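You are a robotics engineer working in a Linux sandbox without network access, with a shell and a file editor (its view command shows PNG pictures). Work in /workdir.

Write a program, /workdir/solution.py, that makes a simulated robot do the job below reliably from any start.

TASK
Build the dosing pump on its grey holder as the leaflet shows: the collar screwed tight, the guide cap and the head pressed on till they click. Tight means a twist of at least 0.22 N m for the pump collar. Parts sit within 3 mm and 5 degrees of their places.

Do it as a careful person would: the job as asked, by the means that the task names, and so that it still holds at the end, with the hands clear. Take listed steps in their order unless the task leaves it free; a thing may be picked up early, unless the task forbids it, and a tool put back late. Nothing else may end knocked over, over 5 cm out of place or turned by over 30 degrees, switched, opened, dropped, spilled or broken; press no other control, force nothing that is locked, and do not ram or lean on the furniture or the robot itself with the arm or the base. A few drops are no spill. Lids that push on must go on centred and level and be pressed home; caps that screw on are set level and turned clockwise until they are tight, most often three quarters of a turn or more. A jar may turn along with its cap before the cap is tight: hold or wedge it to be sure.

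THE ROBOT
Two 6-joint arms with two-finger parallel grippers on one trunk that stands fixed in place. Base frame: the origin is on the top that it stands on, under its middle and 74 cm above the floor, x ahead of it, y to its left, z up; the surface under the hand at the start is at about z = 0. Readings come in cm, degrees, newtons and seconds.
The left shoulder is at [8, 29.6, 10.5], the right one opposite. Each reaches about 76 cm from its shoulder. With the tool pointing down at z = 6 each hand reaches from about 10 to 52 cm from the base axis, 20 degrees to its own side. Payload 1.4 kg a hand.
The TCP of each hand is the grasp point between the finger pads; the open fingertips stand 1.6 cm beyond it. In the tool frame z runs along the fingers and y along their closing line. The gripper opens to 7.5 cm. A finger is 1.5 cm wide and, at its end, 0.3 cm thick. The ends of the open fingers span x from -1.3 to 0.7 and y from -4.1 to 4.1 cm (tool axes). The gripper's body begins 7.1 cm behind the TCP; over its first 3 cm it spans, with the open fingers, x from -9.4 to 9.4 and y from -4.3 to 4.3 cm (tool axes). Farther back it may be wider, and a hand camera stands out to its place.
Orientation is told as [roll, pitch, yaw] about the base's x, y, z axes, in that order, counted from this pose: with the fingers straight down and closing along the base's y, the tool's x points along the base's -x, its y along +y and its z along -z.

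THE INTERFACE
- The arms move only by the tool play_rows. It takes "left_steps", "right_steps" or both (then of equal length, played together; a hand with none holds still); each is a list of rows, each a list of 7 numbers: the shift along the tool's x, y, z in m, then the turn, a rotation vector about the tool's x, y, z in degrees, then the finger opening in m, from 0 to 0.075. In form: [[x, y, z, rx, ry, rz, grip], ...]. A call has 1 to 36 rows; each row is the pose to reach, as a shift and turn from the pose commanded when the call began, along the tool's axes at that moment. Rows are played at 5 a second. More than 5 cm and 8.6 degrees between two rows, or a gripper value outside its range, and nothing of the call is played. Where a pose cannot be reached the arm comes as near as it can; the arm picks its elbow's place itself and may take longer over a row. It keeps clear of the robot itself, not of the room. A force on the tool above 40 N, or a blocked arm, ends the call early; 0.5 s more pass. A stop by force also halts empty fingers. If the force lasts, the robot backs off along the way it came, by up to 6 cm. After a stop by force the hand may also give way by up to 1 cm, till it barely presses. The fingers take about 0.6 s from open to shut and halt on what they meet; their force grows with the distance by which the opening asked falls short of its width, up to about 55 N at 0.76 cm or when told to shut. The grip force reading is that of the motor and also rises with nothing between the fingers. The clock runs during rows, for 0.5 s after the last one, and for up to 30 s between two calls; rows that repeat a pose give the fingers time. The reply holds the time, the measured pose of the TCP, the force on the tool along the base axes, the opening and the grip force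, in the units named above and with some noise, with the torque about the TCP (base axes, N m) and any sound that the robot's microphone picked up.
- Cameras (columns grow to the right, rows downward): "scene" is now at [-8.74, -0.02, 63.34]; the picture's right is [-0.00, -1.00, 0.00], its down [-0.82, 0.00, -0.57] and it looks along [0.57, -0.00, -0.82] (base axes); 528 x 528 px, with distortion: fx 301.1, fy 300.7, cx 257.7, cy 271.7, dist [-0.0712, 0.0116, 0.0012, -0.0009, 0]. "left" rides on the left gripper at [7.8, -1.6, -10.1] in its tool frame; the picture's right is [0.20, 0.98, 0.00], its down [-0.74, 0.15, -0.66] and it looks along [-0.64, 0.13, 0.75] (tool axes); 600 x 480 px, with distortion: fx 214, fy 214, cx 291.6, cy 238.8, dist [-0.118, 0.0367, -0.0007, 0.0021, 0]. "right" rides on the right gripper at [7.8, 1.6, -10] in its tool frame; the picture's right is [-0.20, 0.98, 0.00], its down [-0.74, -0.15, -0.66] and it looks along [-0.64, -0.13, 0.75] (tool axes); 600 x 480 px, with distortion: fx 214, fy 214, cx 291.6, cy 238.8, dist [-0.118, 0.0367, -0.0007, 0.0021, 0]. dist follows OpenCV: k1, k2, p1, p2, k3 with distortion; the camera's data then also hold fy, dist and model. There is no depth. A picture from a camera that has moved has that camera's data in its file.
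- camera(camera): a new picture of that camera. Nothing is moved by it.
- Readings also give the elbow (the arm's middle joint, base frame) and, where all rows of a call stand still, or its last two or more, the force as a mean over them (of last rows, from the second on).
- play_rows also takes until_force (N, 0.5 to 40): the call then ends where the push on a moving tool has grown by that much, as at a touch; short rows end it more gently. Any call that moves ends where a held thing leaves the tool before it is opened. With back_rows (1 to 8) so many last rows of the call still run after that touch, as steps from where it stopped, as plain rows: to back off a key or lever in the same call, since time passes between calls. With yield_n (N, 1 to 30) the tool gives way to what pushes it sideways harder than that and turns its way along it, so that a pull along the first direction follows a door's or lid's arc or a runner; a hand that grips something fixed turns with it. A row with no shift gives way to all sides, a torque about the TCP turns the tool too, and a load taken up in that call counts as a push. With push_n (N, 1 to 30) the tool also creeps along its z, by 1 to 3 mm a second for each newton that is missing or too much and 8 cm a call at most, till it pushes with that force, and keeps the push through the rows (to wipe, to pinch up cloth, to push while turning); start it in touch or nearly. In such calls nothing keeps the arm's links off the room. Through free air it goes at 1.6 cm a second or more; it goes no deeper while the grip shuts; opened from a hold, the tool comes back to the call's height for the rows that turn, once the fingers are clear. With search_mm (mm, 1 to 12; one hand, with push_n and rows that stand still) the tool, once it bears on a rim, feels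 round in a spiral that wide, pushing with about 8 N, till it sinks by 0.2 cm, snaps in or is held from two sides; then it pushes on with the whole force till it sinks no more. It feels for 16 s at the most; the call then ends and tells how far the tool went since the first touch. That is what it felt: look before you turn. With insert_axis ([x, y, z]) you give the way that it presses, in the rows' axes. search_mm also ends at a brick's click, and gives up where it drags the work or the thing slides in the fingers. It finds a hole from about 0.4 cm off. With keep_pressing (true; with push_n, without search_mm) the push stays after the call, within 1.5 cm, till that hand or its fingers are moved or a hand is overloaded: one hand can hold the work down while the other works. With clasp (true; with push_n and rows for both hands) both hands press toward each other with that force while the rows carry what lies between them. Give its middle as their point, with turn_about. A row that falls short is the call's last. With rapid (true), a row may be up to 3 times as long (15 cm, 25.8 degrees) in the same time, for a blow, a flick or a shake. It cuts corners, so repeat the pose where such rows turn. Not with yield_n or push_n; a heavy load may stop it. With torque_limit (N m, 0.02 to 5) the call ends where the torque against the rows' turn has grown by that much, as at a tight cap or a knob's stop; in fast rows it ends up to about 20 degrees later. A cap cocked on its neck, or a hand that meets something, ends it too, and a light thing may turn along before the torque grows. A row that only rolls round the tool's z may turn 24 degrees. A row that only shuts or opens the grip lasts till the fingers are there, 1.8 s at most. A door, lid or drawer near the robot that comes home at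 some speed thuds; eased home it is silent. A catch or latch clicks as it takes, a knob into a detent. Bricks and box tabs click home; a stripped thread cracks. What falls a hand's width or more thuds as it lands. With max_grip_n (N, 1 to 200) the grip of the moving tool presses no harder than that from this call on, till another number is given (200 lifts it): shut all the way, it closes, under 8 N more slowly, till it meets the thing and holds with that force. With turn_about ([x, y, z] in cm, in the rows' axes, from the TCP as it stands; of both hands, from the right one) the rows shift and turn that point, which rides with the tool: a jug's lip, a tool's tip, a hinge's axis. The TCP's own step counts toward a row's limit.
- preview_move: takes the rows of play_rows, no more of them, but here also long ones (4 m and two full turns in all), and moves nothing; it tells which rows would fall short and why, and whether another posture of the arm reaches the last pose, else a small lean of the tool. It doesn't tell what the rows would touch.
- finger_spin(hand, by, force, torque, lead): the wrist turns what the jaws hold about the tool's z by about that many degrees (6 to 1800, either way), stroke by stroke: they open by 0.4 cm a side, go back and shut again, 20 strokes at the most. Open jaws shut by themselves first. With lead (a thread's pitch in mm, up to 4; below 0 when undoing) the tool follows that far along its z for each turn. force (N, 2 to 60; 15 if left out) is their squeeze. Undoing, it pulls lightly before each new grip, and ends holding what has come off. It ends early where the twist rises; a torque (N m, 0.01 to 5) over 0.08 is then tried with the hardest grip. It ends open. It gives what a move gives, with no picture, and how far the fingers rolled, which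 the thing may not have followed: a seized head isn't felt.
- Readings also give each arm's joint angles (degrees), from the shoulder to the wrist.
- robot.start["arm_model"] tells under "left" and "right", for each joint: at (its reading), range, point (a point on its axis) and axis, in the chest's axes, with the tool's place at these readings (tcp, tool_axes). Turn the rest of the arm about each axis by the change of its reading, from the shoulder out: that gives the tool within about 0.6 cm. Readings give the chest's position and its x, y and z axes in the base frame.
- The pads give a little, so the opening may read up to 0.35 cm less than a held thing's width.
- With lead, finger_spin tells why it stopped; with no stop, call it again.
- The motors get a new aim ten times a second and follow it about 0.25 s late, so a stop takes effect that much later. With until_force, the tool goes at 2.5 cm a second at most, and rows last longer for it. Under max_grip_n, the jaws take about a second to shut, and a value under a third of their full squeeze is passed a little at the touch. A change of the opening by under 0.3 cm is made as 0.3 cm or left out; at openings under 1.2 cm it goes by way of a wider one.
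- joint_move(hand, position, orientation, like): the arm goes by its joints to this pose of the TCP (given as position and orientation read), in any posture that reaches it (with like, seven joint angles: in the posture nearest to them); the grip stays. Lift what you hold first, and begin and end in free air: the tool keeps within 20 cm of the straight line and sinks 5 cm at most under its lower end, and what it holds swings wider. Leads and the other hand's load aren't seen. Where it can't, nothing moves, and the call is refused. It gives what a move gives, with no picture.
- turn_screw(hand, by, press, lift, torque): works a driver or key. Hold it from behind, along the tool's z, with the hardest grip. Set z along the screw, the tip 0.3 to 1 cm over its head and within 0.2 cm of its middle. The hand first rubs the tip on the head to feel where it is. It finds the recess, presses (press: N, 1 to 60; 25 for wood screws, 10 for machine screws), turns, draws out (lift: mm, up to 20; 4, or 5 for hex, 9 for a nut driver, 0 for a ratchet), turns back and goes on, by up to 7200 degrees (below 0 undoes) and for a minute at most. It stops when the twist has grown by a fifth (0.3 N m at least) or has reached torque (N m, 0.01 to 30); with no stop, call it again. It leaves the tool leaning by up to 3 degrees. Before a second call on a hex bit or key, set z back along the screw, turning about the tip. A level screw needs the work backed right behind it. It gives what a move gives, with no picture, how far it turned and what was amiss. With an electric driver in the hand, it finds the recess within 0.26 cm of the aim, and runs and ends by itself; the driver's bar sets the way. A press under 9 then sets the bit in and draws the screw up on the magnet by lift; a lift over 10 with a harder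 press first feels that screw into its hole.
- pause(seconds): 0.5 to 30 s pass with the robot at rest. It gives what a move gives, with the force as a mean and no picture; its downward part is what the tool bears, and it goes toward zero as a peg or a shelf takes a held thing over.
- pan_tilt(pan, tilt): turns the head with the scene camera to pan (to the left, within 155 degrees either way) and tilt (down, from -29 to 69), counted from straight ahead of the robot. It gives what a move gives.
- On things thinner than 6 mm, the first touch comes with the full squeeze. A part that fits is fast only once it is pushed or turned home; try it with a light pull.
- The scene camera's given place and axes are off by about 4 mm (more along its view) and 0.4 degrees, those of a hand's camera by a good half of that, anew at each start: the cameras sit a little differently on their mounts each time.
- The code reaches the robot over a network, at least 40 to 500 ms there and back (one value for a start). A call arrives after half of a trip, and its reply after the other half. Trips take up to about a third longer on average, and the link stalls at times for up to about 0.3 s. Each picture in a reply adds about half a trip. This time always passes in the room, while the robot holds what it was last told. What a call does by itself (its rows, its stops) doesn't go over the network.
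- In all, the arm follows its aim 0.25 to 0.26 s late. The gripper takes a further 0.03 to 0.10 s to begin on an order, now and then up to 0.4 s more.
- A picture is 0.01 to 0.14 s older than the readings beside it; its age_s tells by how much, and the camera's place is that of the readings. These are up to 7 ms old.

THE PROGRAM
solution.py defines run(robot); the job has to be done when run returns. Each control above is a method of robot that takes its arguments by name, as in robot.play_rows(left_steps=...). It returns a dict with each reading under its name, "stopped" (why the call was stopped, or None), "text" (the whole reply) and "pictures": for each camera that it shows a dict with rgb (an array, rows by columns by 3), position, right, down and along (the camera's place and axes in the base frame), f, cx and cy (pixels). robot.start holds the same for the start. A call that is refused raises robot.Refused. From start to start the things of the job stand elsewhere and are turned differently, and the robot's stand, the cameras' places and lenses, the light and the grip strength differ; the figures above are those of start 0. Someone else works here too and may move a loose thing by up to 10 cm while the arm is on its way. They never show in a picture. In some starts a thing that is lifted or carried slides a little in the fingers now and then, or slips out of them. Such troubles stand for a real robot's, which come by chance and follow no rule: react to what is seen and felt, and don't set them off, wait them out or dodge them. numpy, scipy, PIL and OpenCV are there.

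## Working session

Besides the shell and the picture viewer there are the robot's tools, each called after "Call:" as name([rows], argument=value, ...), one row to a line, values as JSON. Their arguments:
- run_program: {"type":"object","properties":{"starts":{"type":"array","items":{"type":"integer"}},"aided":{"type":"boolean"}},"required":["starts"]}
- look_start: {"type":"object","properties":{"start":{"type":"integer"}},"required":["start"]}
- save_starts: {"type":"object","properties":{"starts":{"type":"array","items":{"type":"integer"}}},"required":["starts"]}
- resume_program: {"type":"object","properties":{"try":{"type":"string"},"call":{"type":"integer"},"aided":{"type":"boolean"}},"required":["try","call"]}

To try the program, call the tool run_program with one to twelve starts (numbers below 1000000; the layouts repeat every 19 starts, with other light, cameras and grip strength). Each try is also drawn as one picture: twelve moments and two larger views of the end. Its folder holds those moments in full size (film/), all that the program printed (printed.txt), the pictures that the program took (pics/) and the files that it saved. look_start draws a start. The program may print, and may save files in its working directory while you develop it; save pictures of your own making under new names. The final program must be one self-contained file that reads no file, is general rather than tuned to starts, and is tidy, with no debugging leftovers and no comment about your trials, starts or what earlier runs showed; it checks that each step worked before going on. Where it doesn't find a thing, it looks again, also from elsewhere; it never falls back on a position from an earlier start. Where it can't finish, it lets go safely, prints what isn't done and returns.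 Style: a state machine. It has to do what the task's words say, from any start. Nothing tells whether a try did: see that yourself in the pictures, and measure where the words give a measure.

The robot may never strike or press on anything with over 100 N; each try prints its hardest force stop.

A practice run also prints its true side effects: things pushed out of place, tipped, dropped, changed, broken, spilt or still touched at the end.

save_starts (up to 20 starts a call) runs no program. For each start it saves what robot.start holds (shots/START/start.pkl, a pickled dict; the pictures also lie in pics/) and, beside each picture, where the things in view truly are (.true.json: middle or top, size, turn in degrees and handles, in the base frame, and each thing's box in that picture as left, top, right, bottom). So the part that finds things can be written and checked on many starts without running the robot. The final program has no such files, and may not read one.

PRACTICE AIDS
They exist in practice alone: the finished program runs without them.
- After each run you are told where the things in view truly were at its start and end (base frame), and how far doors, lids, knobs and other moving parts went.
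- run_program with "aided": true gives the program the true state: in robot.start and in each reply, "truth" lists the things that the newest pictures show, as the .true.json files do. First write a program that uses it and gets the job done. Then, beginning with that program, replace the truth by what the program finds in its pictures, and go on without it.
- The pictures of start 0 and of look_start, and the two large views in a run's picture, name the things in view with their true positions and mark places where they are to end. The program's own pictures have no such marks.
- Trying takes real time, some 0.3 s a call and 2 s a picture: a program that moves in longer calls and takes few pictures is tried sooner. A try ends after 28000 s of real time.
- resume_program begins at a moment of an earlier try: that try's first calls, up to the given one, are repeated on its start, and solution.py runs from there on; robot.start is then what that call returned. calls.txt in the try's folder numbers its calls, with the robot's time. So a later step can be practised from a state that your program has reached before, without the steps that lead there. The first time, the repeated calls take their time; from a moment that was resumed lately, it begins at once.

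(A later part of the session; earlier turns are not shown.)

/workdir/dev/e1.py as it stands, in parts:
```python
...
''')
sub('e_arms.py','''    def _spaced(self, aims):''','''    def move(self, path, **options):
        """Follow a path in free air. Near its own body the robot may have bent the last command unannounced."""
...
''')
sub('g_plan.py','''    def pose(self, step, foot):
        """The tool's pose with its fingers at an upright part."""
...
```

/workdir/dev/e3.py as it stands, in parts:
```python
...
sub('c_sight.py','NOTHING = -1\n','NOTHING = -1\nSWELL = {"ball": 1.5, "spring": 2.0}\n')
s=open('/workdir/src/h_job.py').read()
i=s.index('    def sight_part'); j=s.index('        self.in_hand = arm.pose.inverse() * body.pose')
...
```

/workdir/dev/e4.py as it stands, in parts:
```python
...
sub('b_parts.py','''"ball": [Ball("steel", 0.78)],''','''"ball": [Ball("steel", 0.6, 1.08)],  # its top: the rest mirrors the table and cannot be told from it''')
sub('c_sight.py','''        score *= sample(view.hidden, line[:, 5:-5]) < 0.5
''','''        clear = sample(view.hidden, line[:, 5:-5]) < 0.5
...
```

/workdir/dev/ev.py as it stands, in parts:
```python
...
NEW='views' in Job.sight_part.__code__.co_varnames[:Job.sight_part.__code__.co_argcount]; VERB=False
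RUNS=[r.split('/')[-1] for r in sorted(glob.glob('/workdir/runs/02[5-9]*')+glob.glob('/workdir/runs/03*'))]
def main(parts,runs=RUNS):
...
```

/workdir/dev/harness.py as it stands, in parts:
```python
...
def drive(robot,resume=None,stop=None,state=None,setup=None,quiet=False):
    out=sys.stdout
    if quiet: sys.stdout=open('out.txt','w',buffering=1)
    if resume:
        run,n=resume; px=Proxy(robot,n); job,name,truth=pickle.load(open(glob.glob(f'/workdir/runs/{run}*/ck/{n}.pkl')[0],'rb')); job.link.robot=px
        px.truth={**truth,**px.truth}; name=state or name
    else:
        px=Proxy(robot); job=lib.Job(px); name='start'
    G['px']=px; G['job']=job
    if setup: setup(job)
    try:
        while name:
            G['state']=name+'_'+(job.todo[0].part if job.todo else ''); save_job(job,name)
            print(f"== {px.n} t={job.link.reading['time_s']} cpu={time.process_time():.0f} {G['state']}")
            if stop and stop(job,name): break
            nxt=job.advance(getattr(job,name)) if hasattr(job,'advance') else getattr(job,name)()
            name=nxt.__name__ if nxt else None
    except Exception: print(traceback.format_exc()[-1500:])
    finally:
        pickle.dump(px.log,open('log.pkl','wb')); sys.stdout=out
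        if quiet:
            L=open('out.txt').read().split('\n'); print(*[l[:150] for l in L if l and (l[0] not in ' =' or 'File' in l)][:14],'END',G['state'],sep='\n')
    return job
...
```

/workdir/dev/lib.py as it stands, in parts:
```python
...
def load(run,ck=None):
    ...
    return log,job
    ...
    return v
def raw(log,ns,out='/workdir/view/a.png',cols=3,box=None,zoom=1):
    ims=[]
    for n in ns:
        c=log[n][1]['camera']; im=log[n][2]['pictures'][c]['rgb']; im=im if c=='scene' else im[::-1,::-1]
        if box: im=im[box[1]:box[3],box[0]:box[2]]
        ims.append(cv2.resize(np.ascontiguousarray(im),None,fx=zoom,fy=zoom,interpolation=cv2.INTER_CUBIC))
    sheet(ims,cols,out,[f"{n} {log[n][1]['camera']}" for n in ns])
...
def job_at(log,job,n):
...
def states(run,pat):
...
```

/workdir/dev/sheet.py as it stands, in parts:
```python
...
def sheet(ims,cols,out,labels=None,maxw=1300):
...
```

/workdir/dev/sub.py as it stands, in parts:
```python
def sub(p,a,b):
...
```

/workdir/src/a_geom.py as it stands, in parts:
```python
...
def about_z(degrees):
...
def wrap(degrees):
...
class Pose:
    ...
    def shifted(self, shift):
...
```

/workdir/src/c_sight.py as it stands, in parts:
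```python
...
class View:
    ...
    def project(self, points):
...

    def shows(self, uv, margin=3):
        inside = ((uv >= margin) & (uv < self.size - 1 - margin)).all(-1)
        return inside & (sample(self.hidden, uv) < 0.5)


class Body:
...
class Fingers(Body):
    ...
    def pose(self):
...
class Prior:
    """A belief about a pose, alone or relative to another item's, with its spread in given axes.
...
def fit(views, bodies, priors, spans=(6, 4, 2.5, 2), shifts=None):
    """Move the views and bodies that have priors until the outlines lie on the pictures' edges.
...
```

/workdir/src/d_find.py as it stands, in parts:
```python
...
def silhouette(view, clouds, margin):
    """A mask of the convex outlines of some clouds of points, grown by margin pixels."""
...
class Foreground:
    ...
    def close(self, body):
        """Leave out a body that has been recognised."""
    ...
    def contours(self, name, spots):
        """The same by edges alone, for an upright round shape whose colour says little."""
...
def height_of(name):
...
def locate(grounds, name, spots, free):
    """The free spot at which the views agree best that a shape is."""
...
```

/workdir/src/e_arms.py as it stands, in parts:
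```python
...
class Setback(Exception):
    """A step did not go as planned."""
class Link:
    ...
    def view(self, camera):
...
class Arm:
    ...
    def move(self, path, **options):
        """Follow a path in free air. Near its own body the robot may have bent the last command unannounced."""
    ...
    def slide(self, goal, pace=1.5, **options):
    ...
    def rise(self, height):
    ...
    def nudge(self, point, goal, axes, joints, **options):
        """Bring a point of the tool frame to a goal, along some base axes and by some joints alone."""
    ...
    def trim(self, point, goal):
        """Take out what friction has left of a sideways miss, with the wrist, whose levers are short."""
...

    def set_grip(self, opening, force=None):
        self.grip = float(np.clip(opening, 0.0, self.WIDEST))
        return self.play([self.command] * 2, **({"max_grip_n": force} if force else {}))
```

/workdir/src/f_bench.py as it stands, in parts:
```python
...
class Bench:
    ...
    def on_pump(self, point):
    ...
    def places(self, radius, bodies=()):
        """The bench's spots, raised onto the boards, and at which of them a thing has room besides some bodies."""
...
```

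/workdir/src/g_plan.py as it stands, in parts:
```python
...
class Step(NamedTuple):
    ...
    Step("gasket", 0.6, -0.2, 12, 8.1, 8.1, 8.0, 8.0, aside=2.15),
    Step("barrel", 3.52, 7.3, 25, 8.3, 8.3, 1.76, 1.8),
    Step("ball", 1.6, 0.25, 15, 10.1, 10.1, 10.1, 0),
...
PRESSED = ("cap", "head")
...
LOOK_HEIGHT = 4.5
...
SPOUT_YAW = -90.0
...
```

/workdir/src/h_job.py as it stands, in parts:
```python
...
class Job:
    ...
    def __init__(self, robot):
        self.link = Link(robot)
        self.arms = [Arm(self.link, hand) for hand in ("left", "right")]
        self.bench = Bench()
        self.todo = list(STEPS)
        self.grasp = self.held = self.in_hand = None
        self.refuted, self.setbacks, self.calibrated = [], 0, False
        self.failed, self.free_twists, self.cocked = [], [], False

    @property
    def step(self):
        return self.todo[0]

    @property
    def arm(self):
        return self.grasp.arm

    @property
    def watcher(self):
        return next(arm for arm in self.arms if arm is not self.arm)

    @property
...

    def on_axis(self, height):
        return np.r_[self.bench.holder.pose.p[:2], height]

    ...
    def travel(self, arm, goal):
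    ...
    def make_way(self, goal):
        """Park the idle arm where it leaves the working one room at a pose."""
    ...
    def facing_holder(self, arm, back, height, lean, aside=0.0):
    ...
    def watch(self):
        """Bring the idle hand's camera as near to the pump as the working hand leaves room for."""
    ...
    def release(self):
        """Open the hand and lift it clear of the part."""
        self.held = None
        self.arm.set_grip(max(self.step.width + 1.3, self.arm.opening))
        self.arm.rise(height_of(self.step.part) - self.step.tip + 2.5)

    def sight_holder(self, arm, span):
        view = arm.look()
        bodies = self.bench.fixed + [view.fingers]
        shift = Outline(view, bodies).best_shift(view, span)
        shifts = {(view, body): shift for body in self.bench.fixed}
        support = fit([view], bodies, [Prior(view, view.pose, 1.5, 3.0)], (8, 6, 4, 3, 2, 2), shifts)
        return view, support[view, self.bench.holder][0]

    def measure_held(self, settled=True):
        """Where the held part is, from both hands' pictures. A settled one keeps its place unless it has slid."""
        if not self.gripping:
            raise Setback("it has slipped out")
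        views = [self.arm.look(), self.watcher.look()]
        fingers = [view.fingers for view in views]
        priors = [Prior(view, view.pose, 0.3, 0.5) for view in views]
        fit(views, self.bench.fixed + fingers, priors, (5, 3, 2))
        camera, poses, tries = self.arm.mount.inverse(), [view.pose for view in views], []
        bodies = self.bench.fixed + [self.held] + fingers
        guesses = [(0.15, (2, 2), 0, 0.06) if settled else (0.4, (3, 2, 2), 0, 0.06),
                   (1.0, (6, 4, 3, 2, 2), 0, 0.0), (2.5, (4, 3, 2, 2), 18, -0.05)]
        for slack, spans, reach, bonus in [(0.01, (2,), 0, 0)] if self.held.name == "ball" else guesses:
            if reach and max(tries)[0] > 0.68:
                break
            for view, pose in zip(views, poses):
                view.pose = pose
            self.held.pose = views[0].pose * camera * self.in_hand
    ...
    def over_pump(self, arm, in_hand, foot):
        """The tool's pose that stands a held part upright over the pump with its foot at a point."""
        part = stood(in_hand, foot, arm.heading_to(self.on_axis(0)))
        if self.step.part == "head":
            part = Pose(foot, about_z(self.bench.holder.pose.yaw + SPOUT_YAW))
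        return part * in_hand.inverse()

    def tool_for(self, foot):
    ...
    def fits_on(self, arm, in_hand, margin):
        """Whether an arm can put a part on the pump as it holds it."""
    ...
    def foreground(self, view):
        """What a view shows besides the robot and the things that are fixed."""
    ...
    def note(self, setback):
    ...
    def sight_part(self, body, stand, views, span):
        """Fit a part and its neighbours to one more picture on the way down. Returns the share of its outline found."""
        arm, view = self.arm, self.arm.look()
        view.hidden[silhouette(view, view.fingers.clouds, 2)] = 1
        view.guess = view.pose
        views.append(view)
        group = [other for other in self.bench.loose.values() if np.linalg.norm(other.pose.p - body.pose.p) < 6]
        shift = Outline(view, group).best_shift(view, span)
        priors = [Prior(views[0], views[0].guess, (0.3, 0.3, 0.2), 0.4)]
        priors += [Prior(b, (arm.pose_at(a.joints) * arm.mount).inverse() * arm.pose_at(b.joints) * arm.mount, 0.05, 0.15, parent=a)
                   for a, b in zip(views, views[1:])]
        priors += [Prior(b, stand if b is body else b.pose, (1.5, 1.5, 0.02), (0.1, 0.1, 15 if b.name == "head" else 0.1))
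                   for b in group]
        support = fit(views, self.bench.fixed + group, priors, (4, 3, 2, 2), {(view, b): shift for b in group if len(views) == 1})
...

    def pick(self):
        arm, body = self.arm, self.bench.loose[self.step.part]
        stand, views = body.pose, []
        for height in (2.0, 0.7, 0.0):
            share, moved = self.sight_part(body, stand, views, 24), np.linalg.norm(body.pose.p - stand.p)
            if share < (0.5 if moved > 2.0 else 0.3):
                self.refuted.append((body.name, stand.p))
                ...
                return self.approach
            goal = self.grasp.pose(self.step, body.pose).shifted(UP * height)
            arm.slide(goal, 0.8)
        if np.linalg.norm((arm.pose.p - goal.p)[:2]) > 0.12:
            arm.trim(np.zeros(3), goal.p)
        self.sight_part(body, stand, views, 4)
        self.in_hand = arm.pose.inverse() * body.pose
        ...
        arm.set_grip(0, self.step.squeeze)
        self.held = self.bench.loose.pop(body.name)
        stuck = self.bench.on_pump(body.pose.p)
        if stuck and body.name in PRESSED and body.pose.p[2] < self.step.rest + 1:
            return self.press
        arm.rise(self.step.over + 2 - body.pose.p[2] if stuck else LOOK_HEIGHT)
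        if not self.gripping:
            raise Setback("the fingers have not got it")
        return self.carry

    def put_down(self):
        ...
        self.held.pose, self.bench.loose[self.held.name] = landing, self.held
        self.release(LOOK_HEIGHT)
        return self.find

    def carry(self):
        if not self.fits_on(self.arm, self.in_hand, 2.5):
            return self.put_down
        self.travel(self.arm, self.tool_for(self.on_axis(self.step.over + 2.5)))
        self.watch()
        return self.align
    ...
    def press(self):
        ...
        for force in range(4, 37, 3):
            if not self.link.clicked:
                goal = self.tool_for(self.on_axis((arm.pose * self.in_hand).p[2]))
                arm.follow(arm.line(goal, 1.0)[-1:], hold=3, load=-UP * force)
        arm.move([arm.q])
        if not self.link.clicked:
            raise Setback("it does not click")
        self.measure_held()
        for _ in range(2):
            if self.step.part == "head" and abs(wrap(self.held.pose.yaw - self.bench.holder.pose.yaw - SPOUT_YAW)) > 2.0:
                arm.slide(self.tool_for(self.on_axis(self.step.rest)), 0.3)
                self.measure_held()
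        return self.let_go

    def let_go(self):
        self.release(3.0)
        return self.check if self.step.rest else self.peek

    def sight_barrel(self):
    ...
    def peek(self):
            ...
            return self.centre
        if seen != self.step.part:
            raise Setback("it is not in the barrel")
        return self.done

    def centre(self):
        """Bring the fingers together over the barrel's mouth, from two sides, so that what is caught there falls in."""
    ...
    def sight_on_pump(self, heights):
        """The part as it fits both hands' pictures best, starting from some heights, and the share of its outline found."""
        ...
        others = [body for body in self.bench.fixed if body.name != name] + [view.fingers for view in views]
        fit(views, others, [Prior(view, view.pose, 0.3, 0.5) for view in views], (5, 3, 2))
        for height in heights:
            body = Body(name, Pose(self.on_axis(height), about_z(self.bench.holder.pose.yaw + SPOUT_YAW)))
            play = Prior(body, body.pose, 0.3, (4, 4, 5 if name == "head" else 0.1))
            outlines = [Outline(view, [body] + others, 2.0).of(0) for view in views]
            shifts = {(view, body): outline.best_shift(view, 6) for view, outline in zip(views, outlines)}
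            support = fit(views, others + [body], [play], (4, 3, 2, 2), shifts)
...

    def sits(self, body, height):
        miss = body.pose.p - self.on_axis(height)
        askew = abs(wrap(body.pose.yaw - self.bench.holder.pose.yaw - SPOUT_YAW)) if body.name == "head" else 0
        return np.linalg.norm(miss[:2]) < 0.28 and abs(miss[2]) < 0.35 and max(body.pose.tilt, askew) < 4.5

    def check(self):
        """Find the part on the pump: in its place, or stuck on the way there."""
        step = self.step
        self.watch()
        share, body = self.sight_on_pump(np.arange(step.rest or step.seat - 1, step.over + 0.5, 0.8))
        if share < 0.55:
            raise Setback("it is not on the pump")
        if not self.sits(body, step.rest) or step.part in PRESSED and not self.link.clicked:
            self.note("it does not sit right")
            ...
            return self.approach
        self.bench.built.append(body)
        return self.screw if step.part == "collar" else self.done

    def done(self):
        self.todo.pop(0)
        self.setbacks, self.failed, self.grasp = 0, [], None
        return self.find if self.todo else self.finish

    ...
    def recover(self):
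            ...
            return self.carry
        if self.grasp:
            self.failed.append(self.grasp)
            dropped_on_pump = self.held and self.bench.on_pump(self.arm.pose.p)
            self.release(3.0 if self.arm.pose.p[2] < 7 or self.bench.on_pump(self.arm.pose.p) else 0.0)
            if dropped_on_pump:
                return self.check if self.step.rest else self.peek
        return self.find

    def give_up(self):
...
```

```bash
cd /workdir/dev && cat > /tmp/e7.py <<'EOF'
from sub import sub
J='h_job.py'
sub(J,'''        self.failed, self.free_twists, self.cocked = [], [], False
''','''        self.failed, self.free_twists, self.cocked, self.brought = [], [], False, False
''')
sub(J,'''        self.held = None
        self.arm.set_grip(max(self.step.width + 1.3, self.arm.opening))
''','''        self.held = None
        self.arm.set_grip(self.step.width + 1.3 if self.bench.on_pump(self.arm.pose.p) else self.grasp.opening)
''')
sub(J,'''        stand, views = body.pose, []
        for height in (2.0, 0.7, 0.0):
            share, moved = self.sight_part(body, stand, views, 24), np.linalg.norm(body.pose.p - stand.p)
''','''        stand, views, stuck = body.pose, [], self.bench.on_pump(body.pose.p)
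        for height in (2.0, 0.7, 0.0):
            share, moved = self.sight_part(body, stand, views, 6 if stuck else 24), np.linalg.norm(body.pose.p - stand.p)
''')
sub(J,'''            goal = self.grasp.pose(self.step, body.pose).shifted(UP * height)
            arm.slide(goal, 0.8)
        if np.linalg.norm((arm.pose.p - goal.p)[:2]) > 0.12:
            arm.trim(np.zeros(3), goal.p)
''','''            if body.name == "barrel" and not height:
                arm.set_grip(self.step.width + 0.8)  # narrower than the flange just below
            goal = self.grasp.pose(self.step, body.pose).shifted(UP * height)
            arm.slide(goal, 0.8)
        arm.settle(goal)
''')
sub(J,'''        self.held = self.bench.loose.pop(body.name)
        stuck = self.bench.on_pump(body.pose.p)
        if stuck and body.name in PRESSED and body.pose.p[2] < self.step.rest + 1:
            return self.press
        arm.rise(self.step.over + 2 - body.pose.p[2] if stuck else LOOK_HEIGHT)
        if not self.gripping:
            raise Setback("the fingers have not got it")
        return self.carry
''','''        if not self.gripping:
            raise Setback("the fingers have not got it")
        self.held, self.brought = self.bench.loose.pop(body.name), stuck
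        if stuck and body.name in PRESSED and body.pose.p[2] < self.step.rest + 1:
            return self.press
        arm.rise(self.step.over + 2 - body.pose.p[2] if stuck else LOOK_HEIGHT)
        return self.carry
''')
sub(J,'''        self.release(LOOK_HEIGHT)
        return self.find

    def carry(self):
        if not self.fits_on(self.arm, self.in_hand, 2.5):
            return self.put_down
        self.travel(self.arm, self.tool_for(self.on_axis(self.step.over + 2.5)))
''','''        self.release()
        return self.find

    def carry(self):
        if not self.gripping:
            raise Setback("it has slipped out")
        if not self.fits_on(self.arm, self.in_hand, 2.5):
            return self.put_down
        self.brought = True
        self.travel(self.arm, self.tool_for(self.on_axis(self.step.over + 2.5)))
''')
sub(J,'''        arm.move([arm.q])
        if not self.link.clicked:
            raise Setback("it does not click")
        self.measure_held()
        for _ in range(2):
            if self.step.part == "head" and abs(wrap(self.held.pose.yaw - self.bench.holder.pose.yaw - SPOUT_YAW)) > 2.0:
                arm.slide(self.tool_for(self.on_axis(self.step.rest)), 0.3)
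                self.measure_held()
        return self.let_go

    def let_go(self):
        self.release(3.0)
        return self.check if self.step.rest else self.peek
''','''        if not self.link.clicked:
            raise Setback("it does not click")
        for _ in range(3):
            arm.slide(self.tool_for(self.on_axis(self.step.rest)), 0.5)
            self.measure_held()
            if self.askew(self.held) < 2.0:
                break
        return self.let_go

    def let_go(self):
        self.release()
        return self.check
''')
sub(J,'''        if seen != self.step.part:
            raise Setback("it is not in the barrel")
        return self.done
''','''        if seen != self.step.part:
            self.note("it is not in the barrel")
            return self.find
        return self.done
''')
sub(J,'''        fit(views, others, [Prior(view, view.pose, 0.3, 0.5) for view in views], (5, 3, 2))
        for height in heights:
            body = Body(name, Pose(self.on_axis(height), about_z(self.bench.holder.pose.yaw + SPOUT_YAW)))
            play = Prior(body, body.pose, 0.3, (4, 4, 5 if name == "head" else 0.1))
''','''        fit(views, others, [Prior(view, view.pose, 0.3, 0.5) for view in views], (5, 3, 2))
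        views[1].hide(views[0].fingers)
        for height in heights:
            body = Body(name, Pose(self.on_axis(height), about_z(self.spout_yaw)))
            play = Prior(body, body.pose, *PLAY.get(name, (0.3, (4, 4, 0.1))))
''')
sub(J,'''    def sits(self, body, height):
        miss = body.pose.p - self.on_axis(height)
        askew = abs(wrap(body.pose.yaw - self.bench.holder.pose.yaw - SPOUT_YAW)) if body.name == "head" else 0
        return np.linalg.norm(miss[:2]) < 0.28 and abs(miss[2]) < 0.35 and max(body.pose.tilt, askew) < 4.5

    def check(self):
        """Find the part on the pump: in its place, or stuck on the way there."""
        step = self.step
        self.watch()
        share, body = self.sight_on_pump(np.arange(step.rest or step.seat - 1, step.over + 0.5, 0.8))
        if share < 0.55:
            raise Setback("it is not on the pump")
''','''    def askew(self, body):
        return abs(wrap(body.pose.yaw - self.spout_yaw)) if body.name == "head" else 0.0

    def sits(self, body, height):
        miss = body.pose.p - self.on_axis(height)
        near = np.linalg.norm(miss[:2]) < 0.28 and abs(miss[2]) < (0.55 if body.name == "piston" else 0.35)
        return near and max(body.pose.tilt, self.askew(body)) < 4.5

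    def check(self):
        """Find the part on the pump: in its place, or stuck on the way there."""
        step = self.step
        if not step.rest:
            return self.peek
        if not self.bench.on_pump(self.arm.pose.p):
            goal = self.facing_holder(self.arm, 1, max(step.rest + height_of(step.part), step.over) + 3.5, 24)
            self.make_way(goal)
            self.travel(self.arm, goal)
        self.watch()
        share, body = self.sight_on_pump(np.arange(step.rest, step.over + 0.5, 0.8))
        if share < 0.55:
            self.note("it is not on the pump")
            return self.find
''')
sub(J,'''        self.bench.built.append(body)
        return self.screw''','''        self.bench.loose.pop(step.part, None)
        self.bench.built.append(body)
        return self.screw''')
sub(J,'''        self.setbacks, self.failed, self.grasp = 0, [], None
''','''        self.setbacks, self.failed, self.grasp, self.brought = 0, [], None, False
''')
sub(J,'''                    self.release(3.0)
                    return self.check_collar''','''                    self.release()
                    return self.check_collar''')
sub(J,'''            dropped_on_pump = self.held and self.bench.on_pump(self.arm.pose.p)
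            self.release(3.0 if self.arm.pose.p[2] < 7 or self.bench.on_pump(self.arm.pose.p) else 0.0)
            if dropped_on_pump:
                return self.check if self.step.rest else self.peek
        return self.find
''','''            self.clear_hand()
        return self.check if self.brought else self.find
''')
sub(J,'''            if self.grasp:
                self.release(3.0)
''','''            if self.grasp:
                self.clear_hand()
''')
sub(J,'''    def sight_holder(self''','''    def clear_hand(self):
        """Release, if the hand is shut or down among the parts."""
        spot = self.arm.pose.p
        if self.arm.grip == 0 or spot[2] < self.step.tip + 3 + self.step.rest * self.bench.on_pump(spot):
            self.release()

    def sight_holder(self''')
sub(J,'''    def on_axis(self''','''    @property
    def spout_yaw(self):
        return self.bench.holder.pose.yaw + SPOUT_YAW

    def on_axis(self''')
sub(J,'''about_z(self.bench.holder.pose.yaw + SPOUT_YAW))
        return part *''','''about_z(self.spout_yaw))
        return part *''')
sub(J,'''        view.hidden[silhouette(view, view.fingers.clouds, 2)] = 1
''','''        view.hide(view.fingers)
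''')
sub('c_sight.py','''    def shows(self''','''    def hide(self, body):
        self.hidden[silhouette(self, body.clouds, 2)] = 1

    def shows(self''')
sub('g_plan.py','''Step("barrel", 3.52, 7.3,''','''Step("barrel", 3.52, 7.0,''')
sub('g_plan.py','''PINCH =''','''PLAY = {"piston": ((0.05, 0.05, 0.3), (2, 2, 0.1)), "head": (0.3, (4, 4, 5))}  # in shift and turn, when in place
PINCH =''')
sub('e_arms.py','''    def set_grip(self''','''    def settle(self, goal):
        """Take out what is left of a miss of the tool's place."""
        for _ in range(3):
            if abs(self.pose.p[2] - goal.p[2]) > 0.2:
                self.nudge(np.zeros(3), goal.p, [2], [1])
        if np.linalg.norm((self.pose.p - goal.p)[:2]) > 0.12:
            self.trim(np.zeros(3), goal.p)

    def set_grip(self''')
sub(J,'''            arm.trim(np.zeros(3), goal.p)
            arm.set_grip(self.step.width + 0.15, 5)''','''            arm.settle(goal)
            arm.set_grip(self.step.width + 0.15, 5)''')
EOF
PYTHONPATH=. python /tmp/e7.py; cat >> lib.py <<'EOF'
_replay=replay
def upgrade(job):
    for a in job.arms:
        if not hasattr(a,'learnt'): a.learnt=np.zeros(6)
    if not hasattr(job,'brought'): job.brought=False
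    return job
def replay(run,n,log=None): return upgrade(_replay(run,n,log))
EOF
sed -i 's/job.link.robot=px$/job.link.robot=px; upgrade(job)/' harness.py; cat > t22.py <<'EOF'
from lib import *
for run in sorted(glob.glob('/workdir/runs/02[5-9]*')):
    run=run.split('/')[-1]; S=states(run,"check_(?:%s)"%sys.argv[1])[:1]
    for n,s in S:
        log=load(run+'/',0)[0]; job=replay(run,n,log); st=job.step
        job.bench.built=[b for b in job.bench.built if b.name!=st.part]
        sh,b=job.sight_on_pump(np.arange(st.rest,st.over+.5,.8))
        print(f'{run} {s:13} {sh:.2f} {b.pose.p-job.on_axis(st.rest)} {b.pose.tilt:.1f} {job.sits(b,st.rest)}')
EOF
python t22.py piston
```

```text
025_start20 check_piston  0.90 [-0.    0.    0.04] 0.7 True
025_start24 check_piston  0.85 [-0.    0.   -0.06] 0.5 True
025_start25 check_piston  0.95 [ 0.   -0.   -0.16] 0.4 True
026_start20 check_piston  0.95 [ 0.   -0.    0.04] 0.7 True
026_start21 check_piston  0.95 [ 0.   -0.   -0.09] 0.7 True
026_start28 check_piston  1.00 [ 0.   -0.   -0.08] 0.8 True
027_start23 check_piston  1.00 [-0.    0.    0.01] 0.8 True
027_start30 check_piston  0.93 [ 0.    0.   -0.01] 0.3 True
027_start35 check_piston  1.00 [-0.01  0.   -0.06] 1.1 True
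027_start37 check_piston  0.95 [-0.01  0.01  0.03] 2.0 True
027_start45 check_piston  0.95 [-0.    0.   -0.02] 0.9 True
027_start46 check_piston  0.93 [ 0.   -0.    0.03] 0.4 True
```

```bash
cd /workdir/dev && cat > t33.py <<'EOF'
from lib import *
ims=[];lab=[]
for run,n,true in (('027_start31',73,(48.5,-1)),('027_start34',None,(53,22.6))):
    log=load(run+'/',0)[0]; S=states(run,r'\w+'); n=n or next(m for m,s in S if s=='look_around_barrel'); end=next(m for m,s in S if m>n)
    job=replay(run,n,log); G=[]
    for m in range(n+1,end+1):
        if log[m][0]!='camera': continue
        v=job_at(log,job,m); G.append(job.foreground(v))
    spots,free=job.bench.places(1.8,[b for b in job.bench.loose.values() if b.name!='barrel']); d=np.linalg.norm(spots[...,:2]-true,axis=-1)
    for g in G:
        for b in job.bench.loose.values():
            if b.name!='barrel': g.close(b)
    o=[]
    for g in G:
        sc,sh=g.contours('barrel',spots); at=np.unravel_index((sc*(d<1.2)).argmax(),sc.shape); o.append(f'{sc[at]:.2f}/{sh[at]:.2f}')
        v=g.view; c=v.project(np.r_[true,4.]).astype(int)
        if v.shows(c[None].astype(float))[0]:
            im=np.pad(np.clip(v.colour*150,0,255).astype(np.uint8),((50,50),(50,50),(0,0)))[c[1]:c[1]+100,c[0]:c[0]+100]
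            im=cv2.resize(im,None,fx=1.8,fy=1.8,interpolation=cv2.INTER_CUBIC); ims.append(im if v.camera=='scene' else im[::-1,::-1]); lab.append(o[-1])
    x=locate(G,'barrel',spots,free&(d<2)); y=locate(G,'barrel',spots,free&(d>3))
    print(run,*o,f'true {x.score:.2f} false {y.score:.2f}',y.body.pose.p)
sheet(ims,6,'/workdir/view/a.png',lab)
EOF
python t33.py
```

```text
027_start31 0.42/0.85 0.26/0.49 0.23/0.46 0.53/1.00 0.31/1.00 0.26/0.66 0.36/1.00 0.33/0.85 0.25/0.96 true 0.37 false 0.34 [33.2 40.4  0. ]
027_start34 0.72/1.00 0.50/0.63 0.45/0.69 0.71/1.00 0.27/0.85 0.45/0.59 0.00/0.00 0.54/0.97 0.00/0.00 true 0.61 false 0.38 [29.2  -4.    1.16]
```

View /workdir/view/a.png

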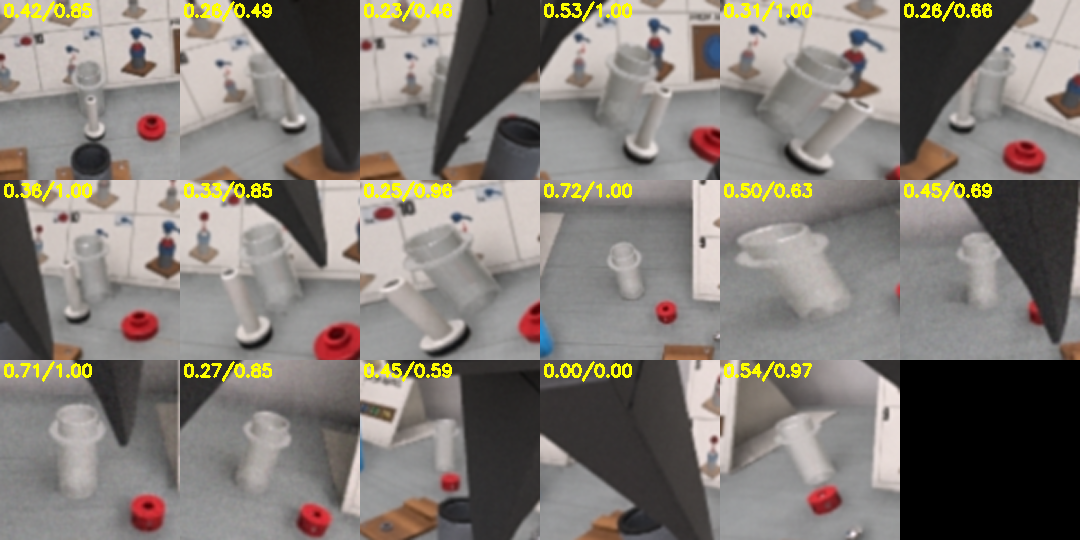

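```bash
cd /workdir; ls; wc -l src/*.py; cat dev/build.py; cat dev/stub.py
```

```text
dev
pics
runs
shots
solution.py
src
start0
view
   222 src/a_geom.py
    52 src/b_parts.py
   335 src/c_sight.py
   273 src/d_find.py
   287 src/e_arms.py
   192 src/f_bench.py
    98 src/g_plan.py
   647 src/h_job.py
  2106 total
import glob
open('/workdir/solution.py','w').write(''.join(open(f).read() for f in sorted(glob.glob('/workdir/src/*.py'))))
import sys
sys.path.insert(0,'/workdir/dev')
from harness import *
def run(robot):
    verbose(); drive(robot,quiet=True)
```

```bash
cd /workdir; cat src/a_geom.py src/b_parts.py
```

```text
"""Build the dosing pump on its holder with two soft arms, guided by the cameras.

Lengths are in cm and angles in degrees unless a name says otherwise.
"""
import contextlib
import heapq
import itertools
from typing import NamedTuple

import cv2
import numpy as np
from scipy import ndimage
from scipy.optimize import least_squares
from scipy.spatial import ConvexHull, cKDTree
from scipy.spatial.transform import Rotation

# ---------------------------------------------------------------- geometry

UP = np.array([0.0, 0.0, 1.0])
TOOL_DOWN = np.diag([-1.0, 1.0, -1.0])


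def turn(vector):
    """Rotation matrix of a rotation vector in radians."""
    return cv2.Rodrigues(np.asarray(vector, float))[0]


def turn_vector(matrix):
    return Rotation.from_matrix(matrix).as_rotvec()


def about_z(degrees):
    return turn(UP * np.radians(degrees))


def unit(v):
    return v / np.maximum(np.linalg.norm(v, axis=-1, keepdims=True), 1e-12)


def wrap(degrees):
    return (degrees + 180.0) % 360.0 - 180.0


def bearing(v):
    return np.degrees(np.arctan2(v[1], v[0]))


def squared_up(matrix):
    u, _, vt = np.linalg.svd(matrix)
    return u @ vt


def tool_axes(roll, pitch, yaw):
    return Rotation.from_euler("xyz", [roll, pitch, yaw], degrees=True).as_matrix() @ TOOL_DOWN


def leaning(heading, lean):
    """Tool axes with a level closing line and the fingers raised by lean towards heading."""
    return tool_axes(0.0, -lean, heading)


class Pose:
    def __init__(self, p=(0, 0, 0), R=None):
        self.p = np.array(p, float)
        self.R = np.eye(3) if R is None else np.array(R, float)

    def __mul__(self, other):
        return Pose(self.R @ other.p + self.p, self.R @ other.R)

    def inverse(self):
        return Pose(-self.R.T @ self.p, self.R.T)

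    def to_world(self, points):
        return np.asarray(points, float) @ self.R.T + self.p

    def to_local(self, points):
        return (np.asarray(points, float) - self.p) @ self.R

    def shifted(self, shift):
        return Pose(self.p + shift, self.R)

    def stepped(self, step):
        """Shifted by step[:3] and turned about its own origin by step[3:] (world axes, radians)."""
        return Pose(self.p + step[:3], turn(step[3:]) @ self.R)

    def step_to(self, other):
        return np.r_[other.p - self.p, turn_vector(other.R @ self.R.T)]

    @property
    def tilt(self):
        return np.degrees(np.arccos(np.clip(self.R[2, 2], -1, 1)))

    @property
    def yaw(self):
        return bearing(self.R[:, 0])

    @property
    def tipping(self):
        """The shortest turn that takes the vertical onto its z axis."""
        return turn(unit(np.cross(UP, self.R[:, 2])) * np.radians(self.tilt))


# ---------------------------------------------------------------- solids

class Lathe:
    """A solid of revolution, given by its outline as (radius, height) pairs."""

    def __init__(self, paint, outline, frame=None):
        self.paint, self.frame = paint, frame or Pose()
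        self.a = np.array(outline, float)
        self.b = np.roll(self.a, -1, axis=0)
        rise = self.b[:, 1] - self.a[:, 1]
        self.flat = np.abs(rise) < 1e-9
        self.slope = (self.b[:, 0] - self.a[:, 0]) / np.where(self.flat, 1.0, rise)
        self.base = self.a[:, 0] - self.slope * self.a[:, 1]
        self.real = self.a[:, 0] + self.b[:, 0] > 0

    def cast(self, eye, rays):
        """Distance along each ray to the solid, and the face that it meets."""
        dz = rays[:, 2:3]
        flat_sq = (rays[:, :2] ** 2).sum(1, keepdims=True)
        flat_dot = (rays[:, :2] @ eye[:2])[:, None]
        eye_sq = eye[:2] @ eye[:2]
        lo, hi = np.minimum(self.a, self.b), np.maximum(self.a, self.b)
        with np.errstate(all="ignore"):
            t = (self.a[:, 1] - eye[2]) / dz
            r = np.sqrt(eye_sq + 2 * t * flat_dot + t * t * flat_sq)
            best = np.where(self.flat & (r >= lo[:, 0]) & (r <= hi[:, 0]) & (t > 0), t, np.inf)
            r_eye = self.base + self.slope * eye[2]
            qa = flat_sq - (self.slope * dz) ** 2
            qb = flat_dot - r_eye * self.slope * dz
            root = np.sqrt(qb * qb - qa * (eye_sq - r_eye ** 2))
            for t in ((-qb - root) / qa, (-qb + root) / qa):
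                z = eye[2] + t * dz
                met = self.real & ~self.flat & (z >= lo[:, 1]) & (z <= hi[:, 1]) & (t > 0)
                best = np.where(met, np.minimum(t, best), best)
        return best.min(1), best.argmin(1)

    def edges(self, eye, spacing):
        """Points and tangents of its circles and of its contour as seen from eye."""
        points, tangents = [], []
        for r, z in self.a[self.a[:, 0] > 0]:
            angle = np.linspace(0, 2 * np.pi, max(12, int(2 * np.pi * r / spacing)), endpoint=False)
            c, s = np.cos(angle), np.sin(angle)
            points.append(np.c_[r * c, r * s, 0 * c + z])
            tangents.append(np.c_[-s, c, 0 * c])
        for i in np.flatnonzero(self.real & ~self.flat):
            cosine = (self.base[i] + self.slope[i] * eye[2]) / max(np.hypot(*eye[:2]), 1e-6)
            count = int(np.linalg.norm(self.b[i] - self.a[i]) / spacing + 0.5)
            if abs(cosine) >= 1 or count == 0:
                continue
            r, z = (self.a[i] + np.outer((np.arange(count) + 0.5) / count, self.b[i] - self.a[i])).T
            for angle in np.arctan2(eye[1], eye[0]) + np.arccos(cosine) * np.array([-1, 1]):
                c, s = np.cos(angle), np.sin(angle)
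                points.append(np.c_[r * c, r * s, z])
                tangents.append(np.tile(unit(np.array([self.slope[i] * c, self.slope[i] * s, 1])), (count, 1)))
        return np.vstack(points), np.vstack(tangents)


class Hull:
    """The convex solid around some corners."""

    def __init__(self, paint, corners):
        self.paint, self.frame = paint, Pose()
        self.corners = np.array(corners, float)
        hull = ConvexHull(self.corners)
        self.planes = np.unique(np.round(hull.equations, 9), axis=0)
        self.sides = [(np.intersect1d(hull.simplices[i], hull.simplices[j]), hull.equations[[i, j]])
                      for i, around in enumerate(hull.neighbors) for j in around if i < j]

    def cast(self, eye, rays):
        facing = rays @ self.planes[:, :3].T
        with np.errstate(all="ignore"):
            t = -(self.planes[:, :3] @ eye + self.planes[:, 3]) / facing
        enter, leave = np.where(facing < 0, t, -np.inf), np.where(facing > 0, t, np.inf).min(1)
        first = enter.max(1)
        return np.where((first < leave) & (first > 0), first, np.inf), enter.argmax(1)

    def edges(self, eye, spacing):
        points, tangents = [np.zeros((0, 3))], [np.zeros((0, 3))]
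        for ends, planes in self.sides:
            if np.prod(planes @ np.r_[eye, 1.0]) < 0:
                a, b = self.corners[ends]
                count = int(np.linalg.norm(b - a) / spacing + 0.7)
                points.append(a + np.outer((np.arange(count) + 0.5) / max(count, 1), b - a))
                tangents.append(np.tile(unit(b - a), (count, 1)))
        return np.vstack(points), np.vstack(tangents)


class Ball:
    def __init__(self, paint, radius, height):
        self.paint, self.radius, self.frame = paint, radius, Pose(UP * height)

    def cast(self, eye, rays):
        along = -rays @ eye
        gap = self.radius ** 2 - (eye @ eye - along ** 2)
        t = along - np.sqrt(np.maximum(gap, 0))
        return np.where((gap > 0) & (t > 0), t, np.inf), np.zeros(len(rays), int)

    def edges(self, eye, spacing):
        e = unit(eye)
        u = unit(np.cross(e, [0.3, 0.5, 0.8]))
        v = np.cross(e, u)
        share = self.radius / np.linalg.norm(eye)
        angle = np.linspace(0, 2 * np.pi, 28, endpoint=False)[:, None]
        ring = u * np.cos(angle) + v * np.sin(angle)
        return self.radius * (e * share + ring * np.sqrt(1 - share ** 2)), np.cross(e, ring)


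def rod(paint, start, end, radius):
    start, end = np.array(start, float), np.array(end, float)
    length = np.linalg.norm(end - start)
    axes = Rotation.align_vectors([end - start], [UP])[0].as_matrix()
    return Lathe(paint, [(0, 0), (radius, 0), (radius, length), (0, length)], Pose(start, axes))


def ring(paint, inner, outer, low, high):
    return Lathe(paint, [(inner, low), (outer, low), (outer, high), (inner, high)])


def block(paint, low, high):
    return Hull(paint, list(itertools.product(*zip(low, high))))


# ---------------------------------------------------------------- the parts

RIM = 7.9
MOUTH = 10.15
STEM = 7.58

SHAPES = {
    "holder": [
        block("wood", (-4.5, -5.0, 0.0), (4.5, 5.0, 1.06)),
        Lathe("grey", [(1.9, 1.1), (2.48, 1.1), (2.48, RIM - 0.08), (2.4, RIM), (2.0, RIM), (1.9, RIM - 0.12)]),
    ] + [rod("steel", (x, y, 1.1), (x, y, 1.16), 0.36) for x in (-3.5, 3.5) for y in (-4.0, 4.0)],
    "tray": [block("wood", (-6.2, -3.5, 0.0), (6.2, 3.5, 0.62)), rod("steel", (-3.35, 0, 0.62), (-3.35, 0, 0.8), 0.8)]
    + [rod("steel", (x, y, 0.62), (x, y, 0.68), 0.33) for x, y in ((-5.35, 2.65), (5.35, -2.65))],
    "bar": [block("wood", (1.55, -3.0, 0.62), (3.55, 3.0, 1.66))],
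    "gasket": [Lathe("black", [(1.86, 0), (2.45, 0), (2.45, 0.38), (1.94, 0.38), (1.86, 0.3)])],
    "barrel": [Lathe("white", [(0, 0), (1.65, 0), (1.8, 0.2), (1.8, 6.52), (2.45, 6.52), (2.45, 6.85), (1.76, 6.85),
                               (1.76, 8.36), (1.63, 8.36), (1.58, 8.2), (1.58, 1.0), (0, 1.0)])],
    "ball": [Ball("steel", 0.6, 1.08)],  # its top: the rest mirrors the table and cannot be told from it
    "cage": [Lathe("red", [(0.46, 0), (1.4, 0), (1.48, 1.8), (0.46, 1.8)])],
    "spring": [Lathe("steel", [(0, 0), (1.25, 0), (1.25, 2.95), (0, 2.95)])],
    "piston": [
        Lathe("black", [(0, 0.22), (1.5, 0.22), (1.5, 1.0), (0, 1.0)]),
        rod("white", (0, 0, 1.0), (0, 0, 1.28), 1.45),
        rod("pale", (0, 0, 1.28), (0, 0, STEM), 0.65),
        rod("hand", (0, 0, STEM), (0, 0, STEM + 0.005), 0.43),
    ],
    "collar": [Lathe("blue", [(2.6, 0), (2.84, 0), (2.84, 1.95), (2.72, 2.1), (1.87, 2.1), (1.87, 2.0), (2.6, 2.0)])],
    "cap": [Lathe("red", [(1.8, 0), (2.1, 0), (2.1, 1.06), (2.0, 1.17), (1.09, 1.17), (1.09, 1.98), (0.74, 1.98),
                          (0.74, 1.0), (1.8, 1.0)])],
    "head": [
        Lathe("blue", [(0, 0), (1.34, 0), (1.34, 1.78), (1.98, 1.78), (1.98, 2.57), (1.72, 2.9), (0, 2.9)]),
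        rod("blue", (1.8, 0, 2.2), (6.1, 0, 2.2), 0.42),
        rod("blue", (6.05, 0, 2.25), (6.6, 0, 1.25), 0.38),
    ],
}

# Cuts across a finger, in the tool frame: z, x of its far edge, x of its near edge, thickness.
FINGER = [(1.68, -0.25, 0.45, 0.16), (1.28, -0.6, 0.67, 0.26), (-1.12, -2.37, 0.68, 0.68), (-4.52, -5.1, 0.69, 2.1),
          (-6.22, -5.1, 0.68, 2.3)]


GRIPPER = block("hand", (-9.4, -4.3, -10.0), (0.7, 4.3, -6.0))


def finger_solids(opening):
    solids = []
    for side, cuts in itertools.product((-1, 1), (FINGER[:3], FINGER[2:])):
        solids.append(Hull("hand", [(x, side * (opening / 2 + y), z) for z, far, near, thickness in cuts
                                    for x in (far, near) for y in (0, thickness)]))
    return solids
```

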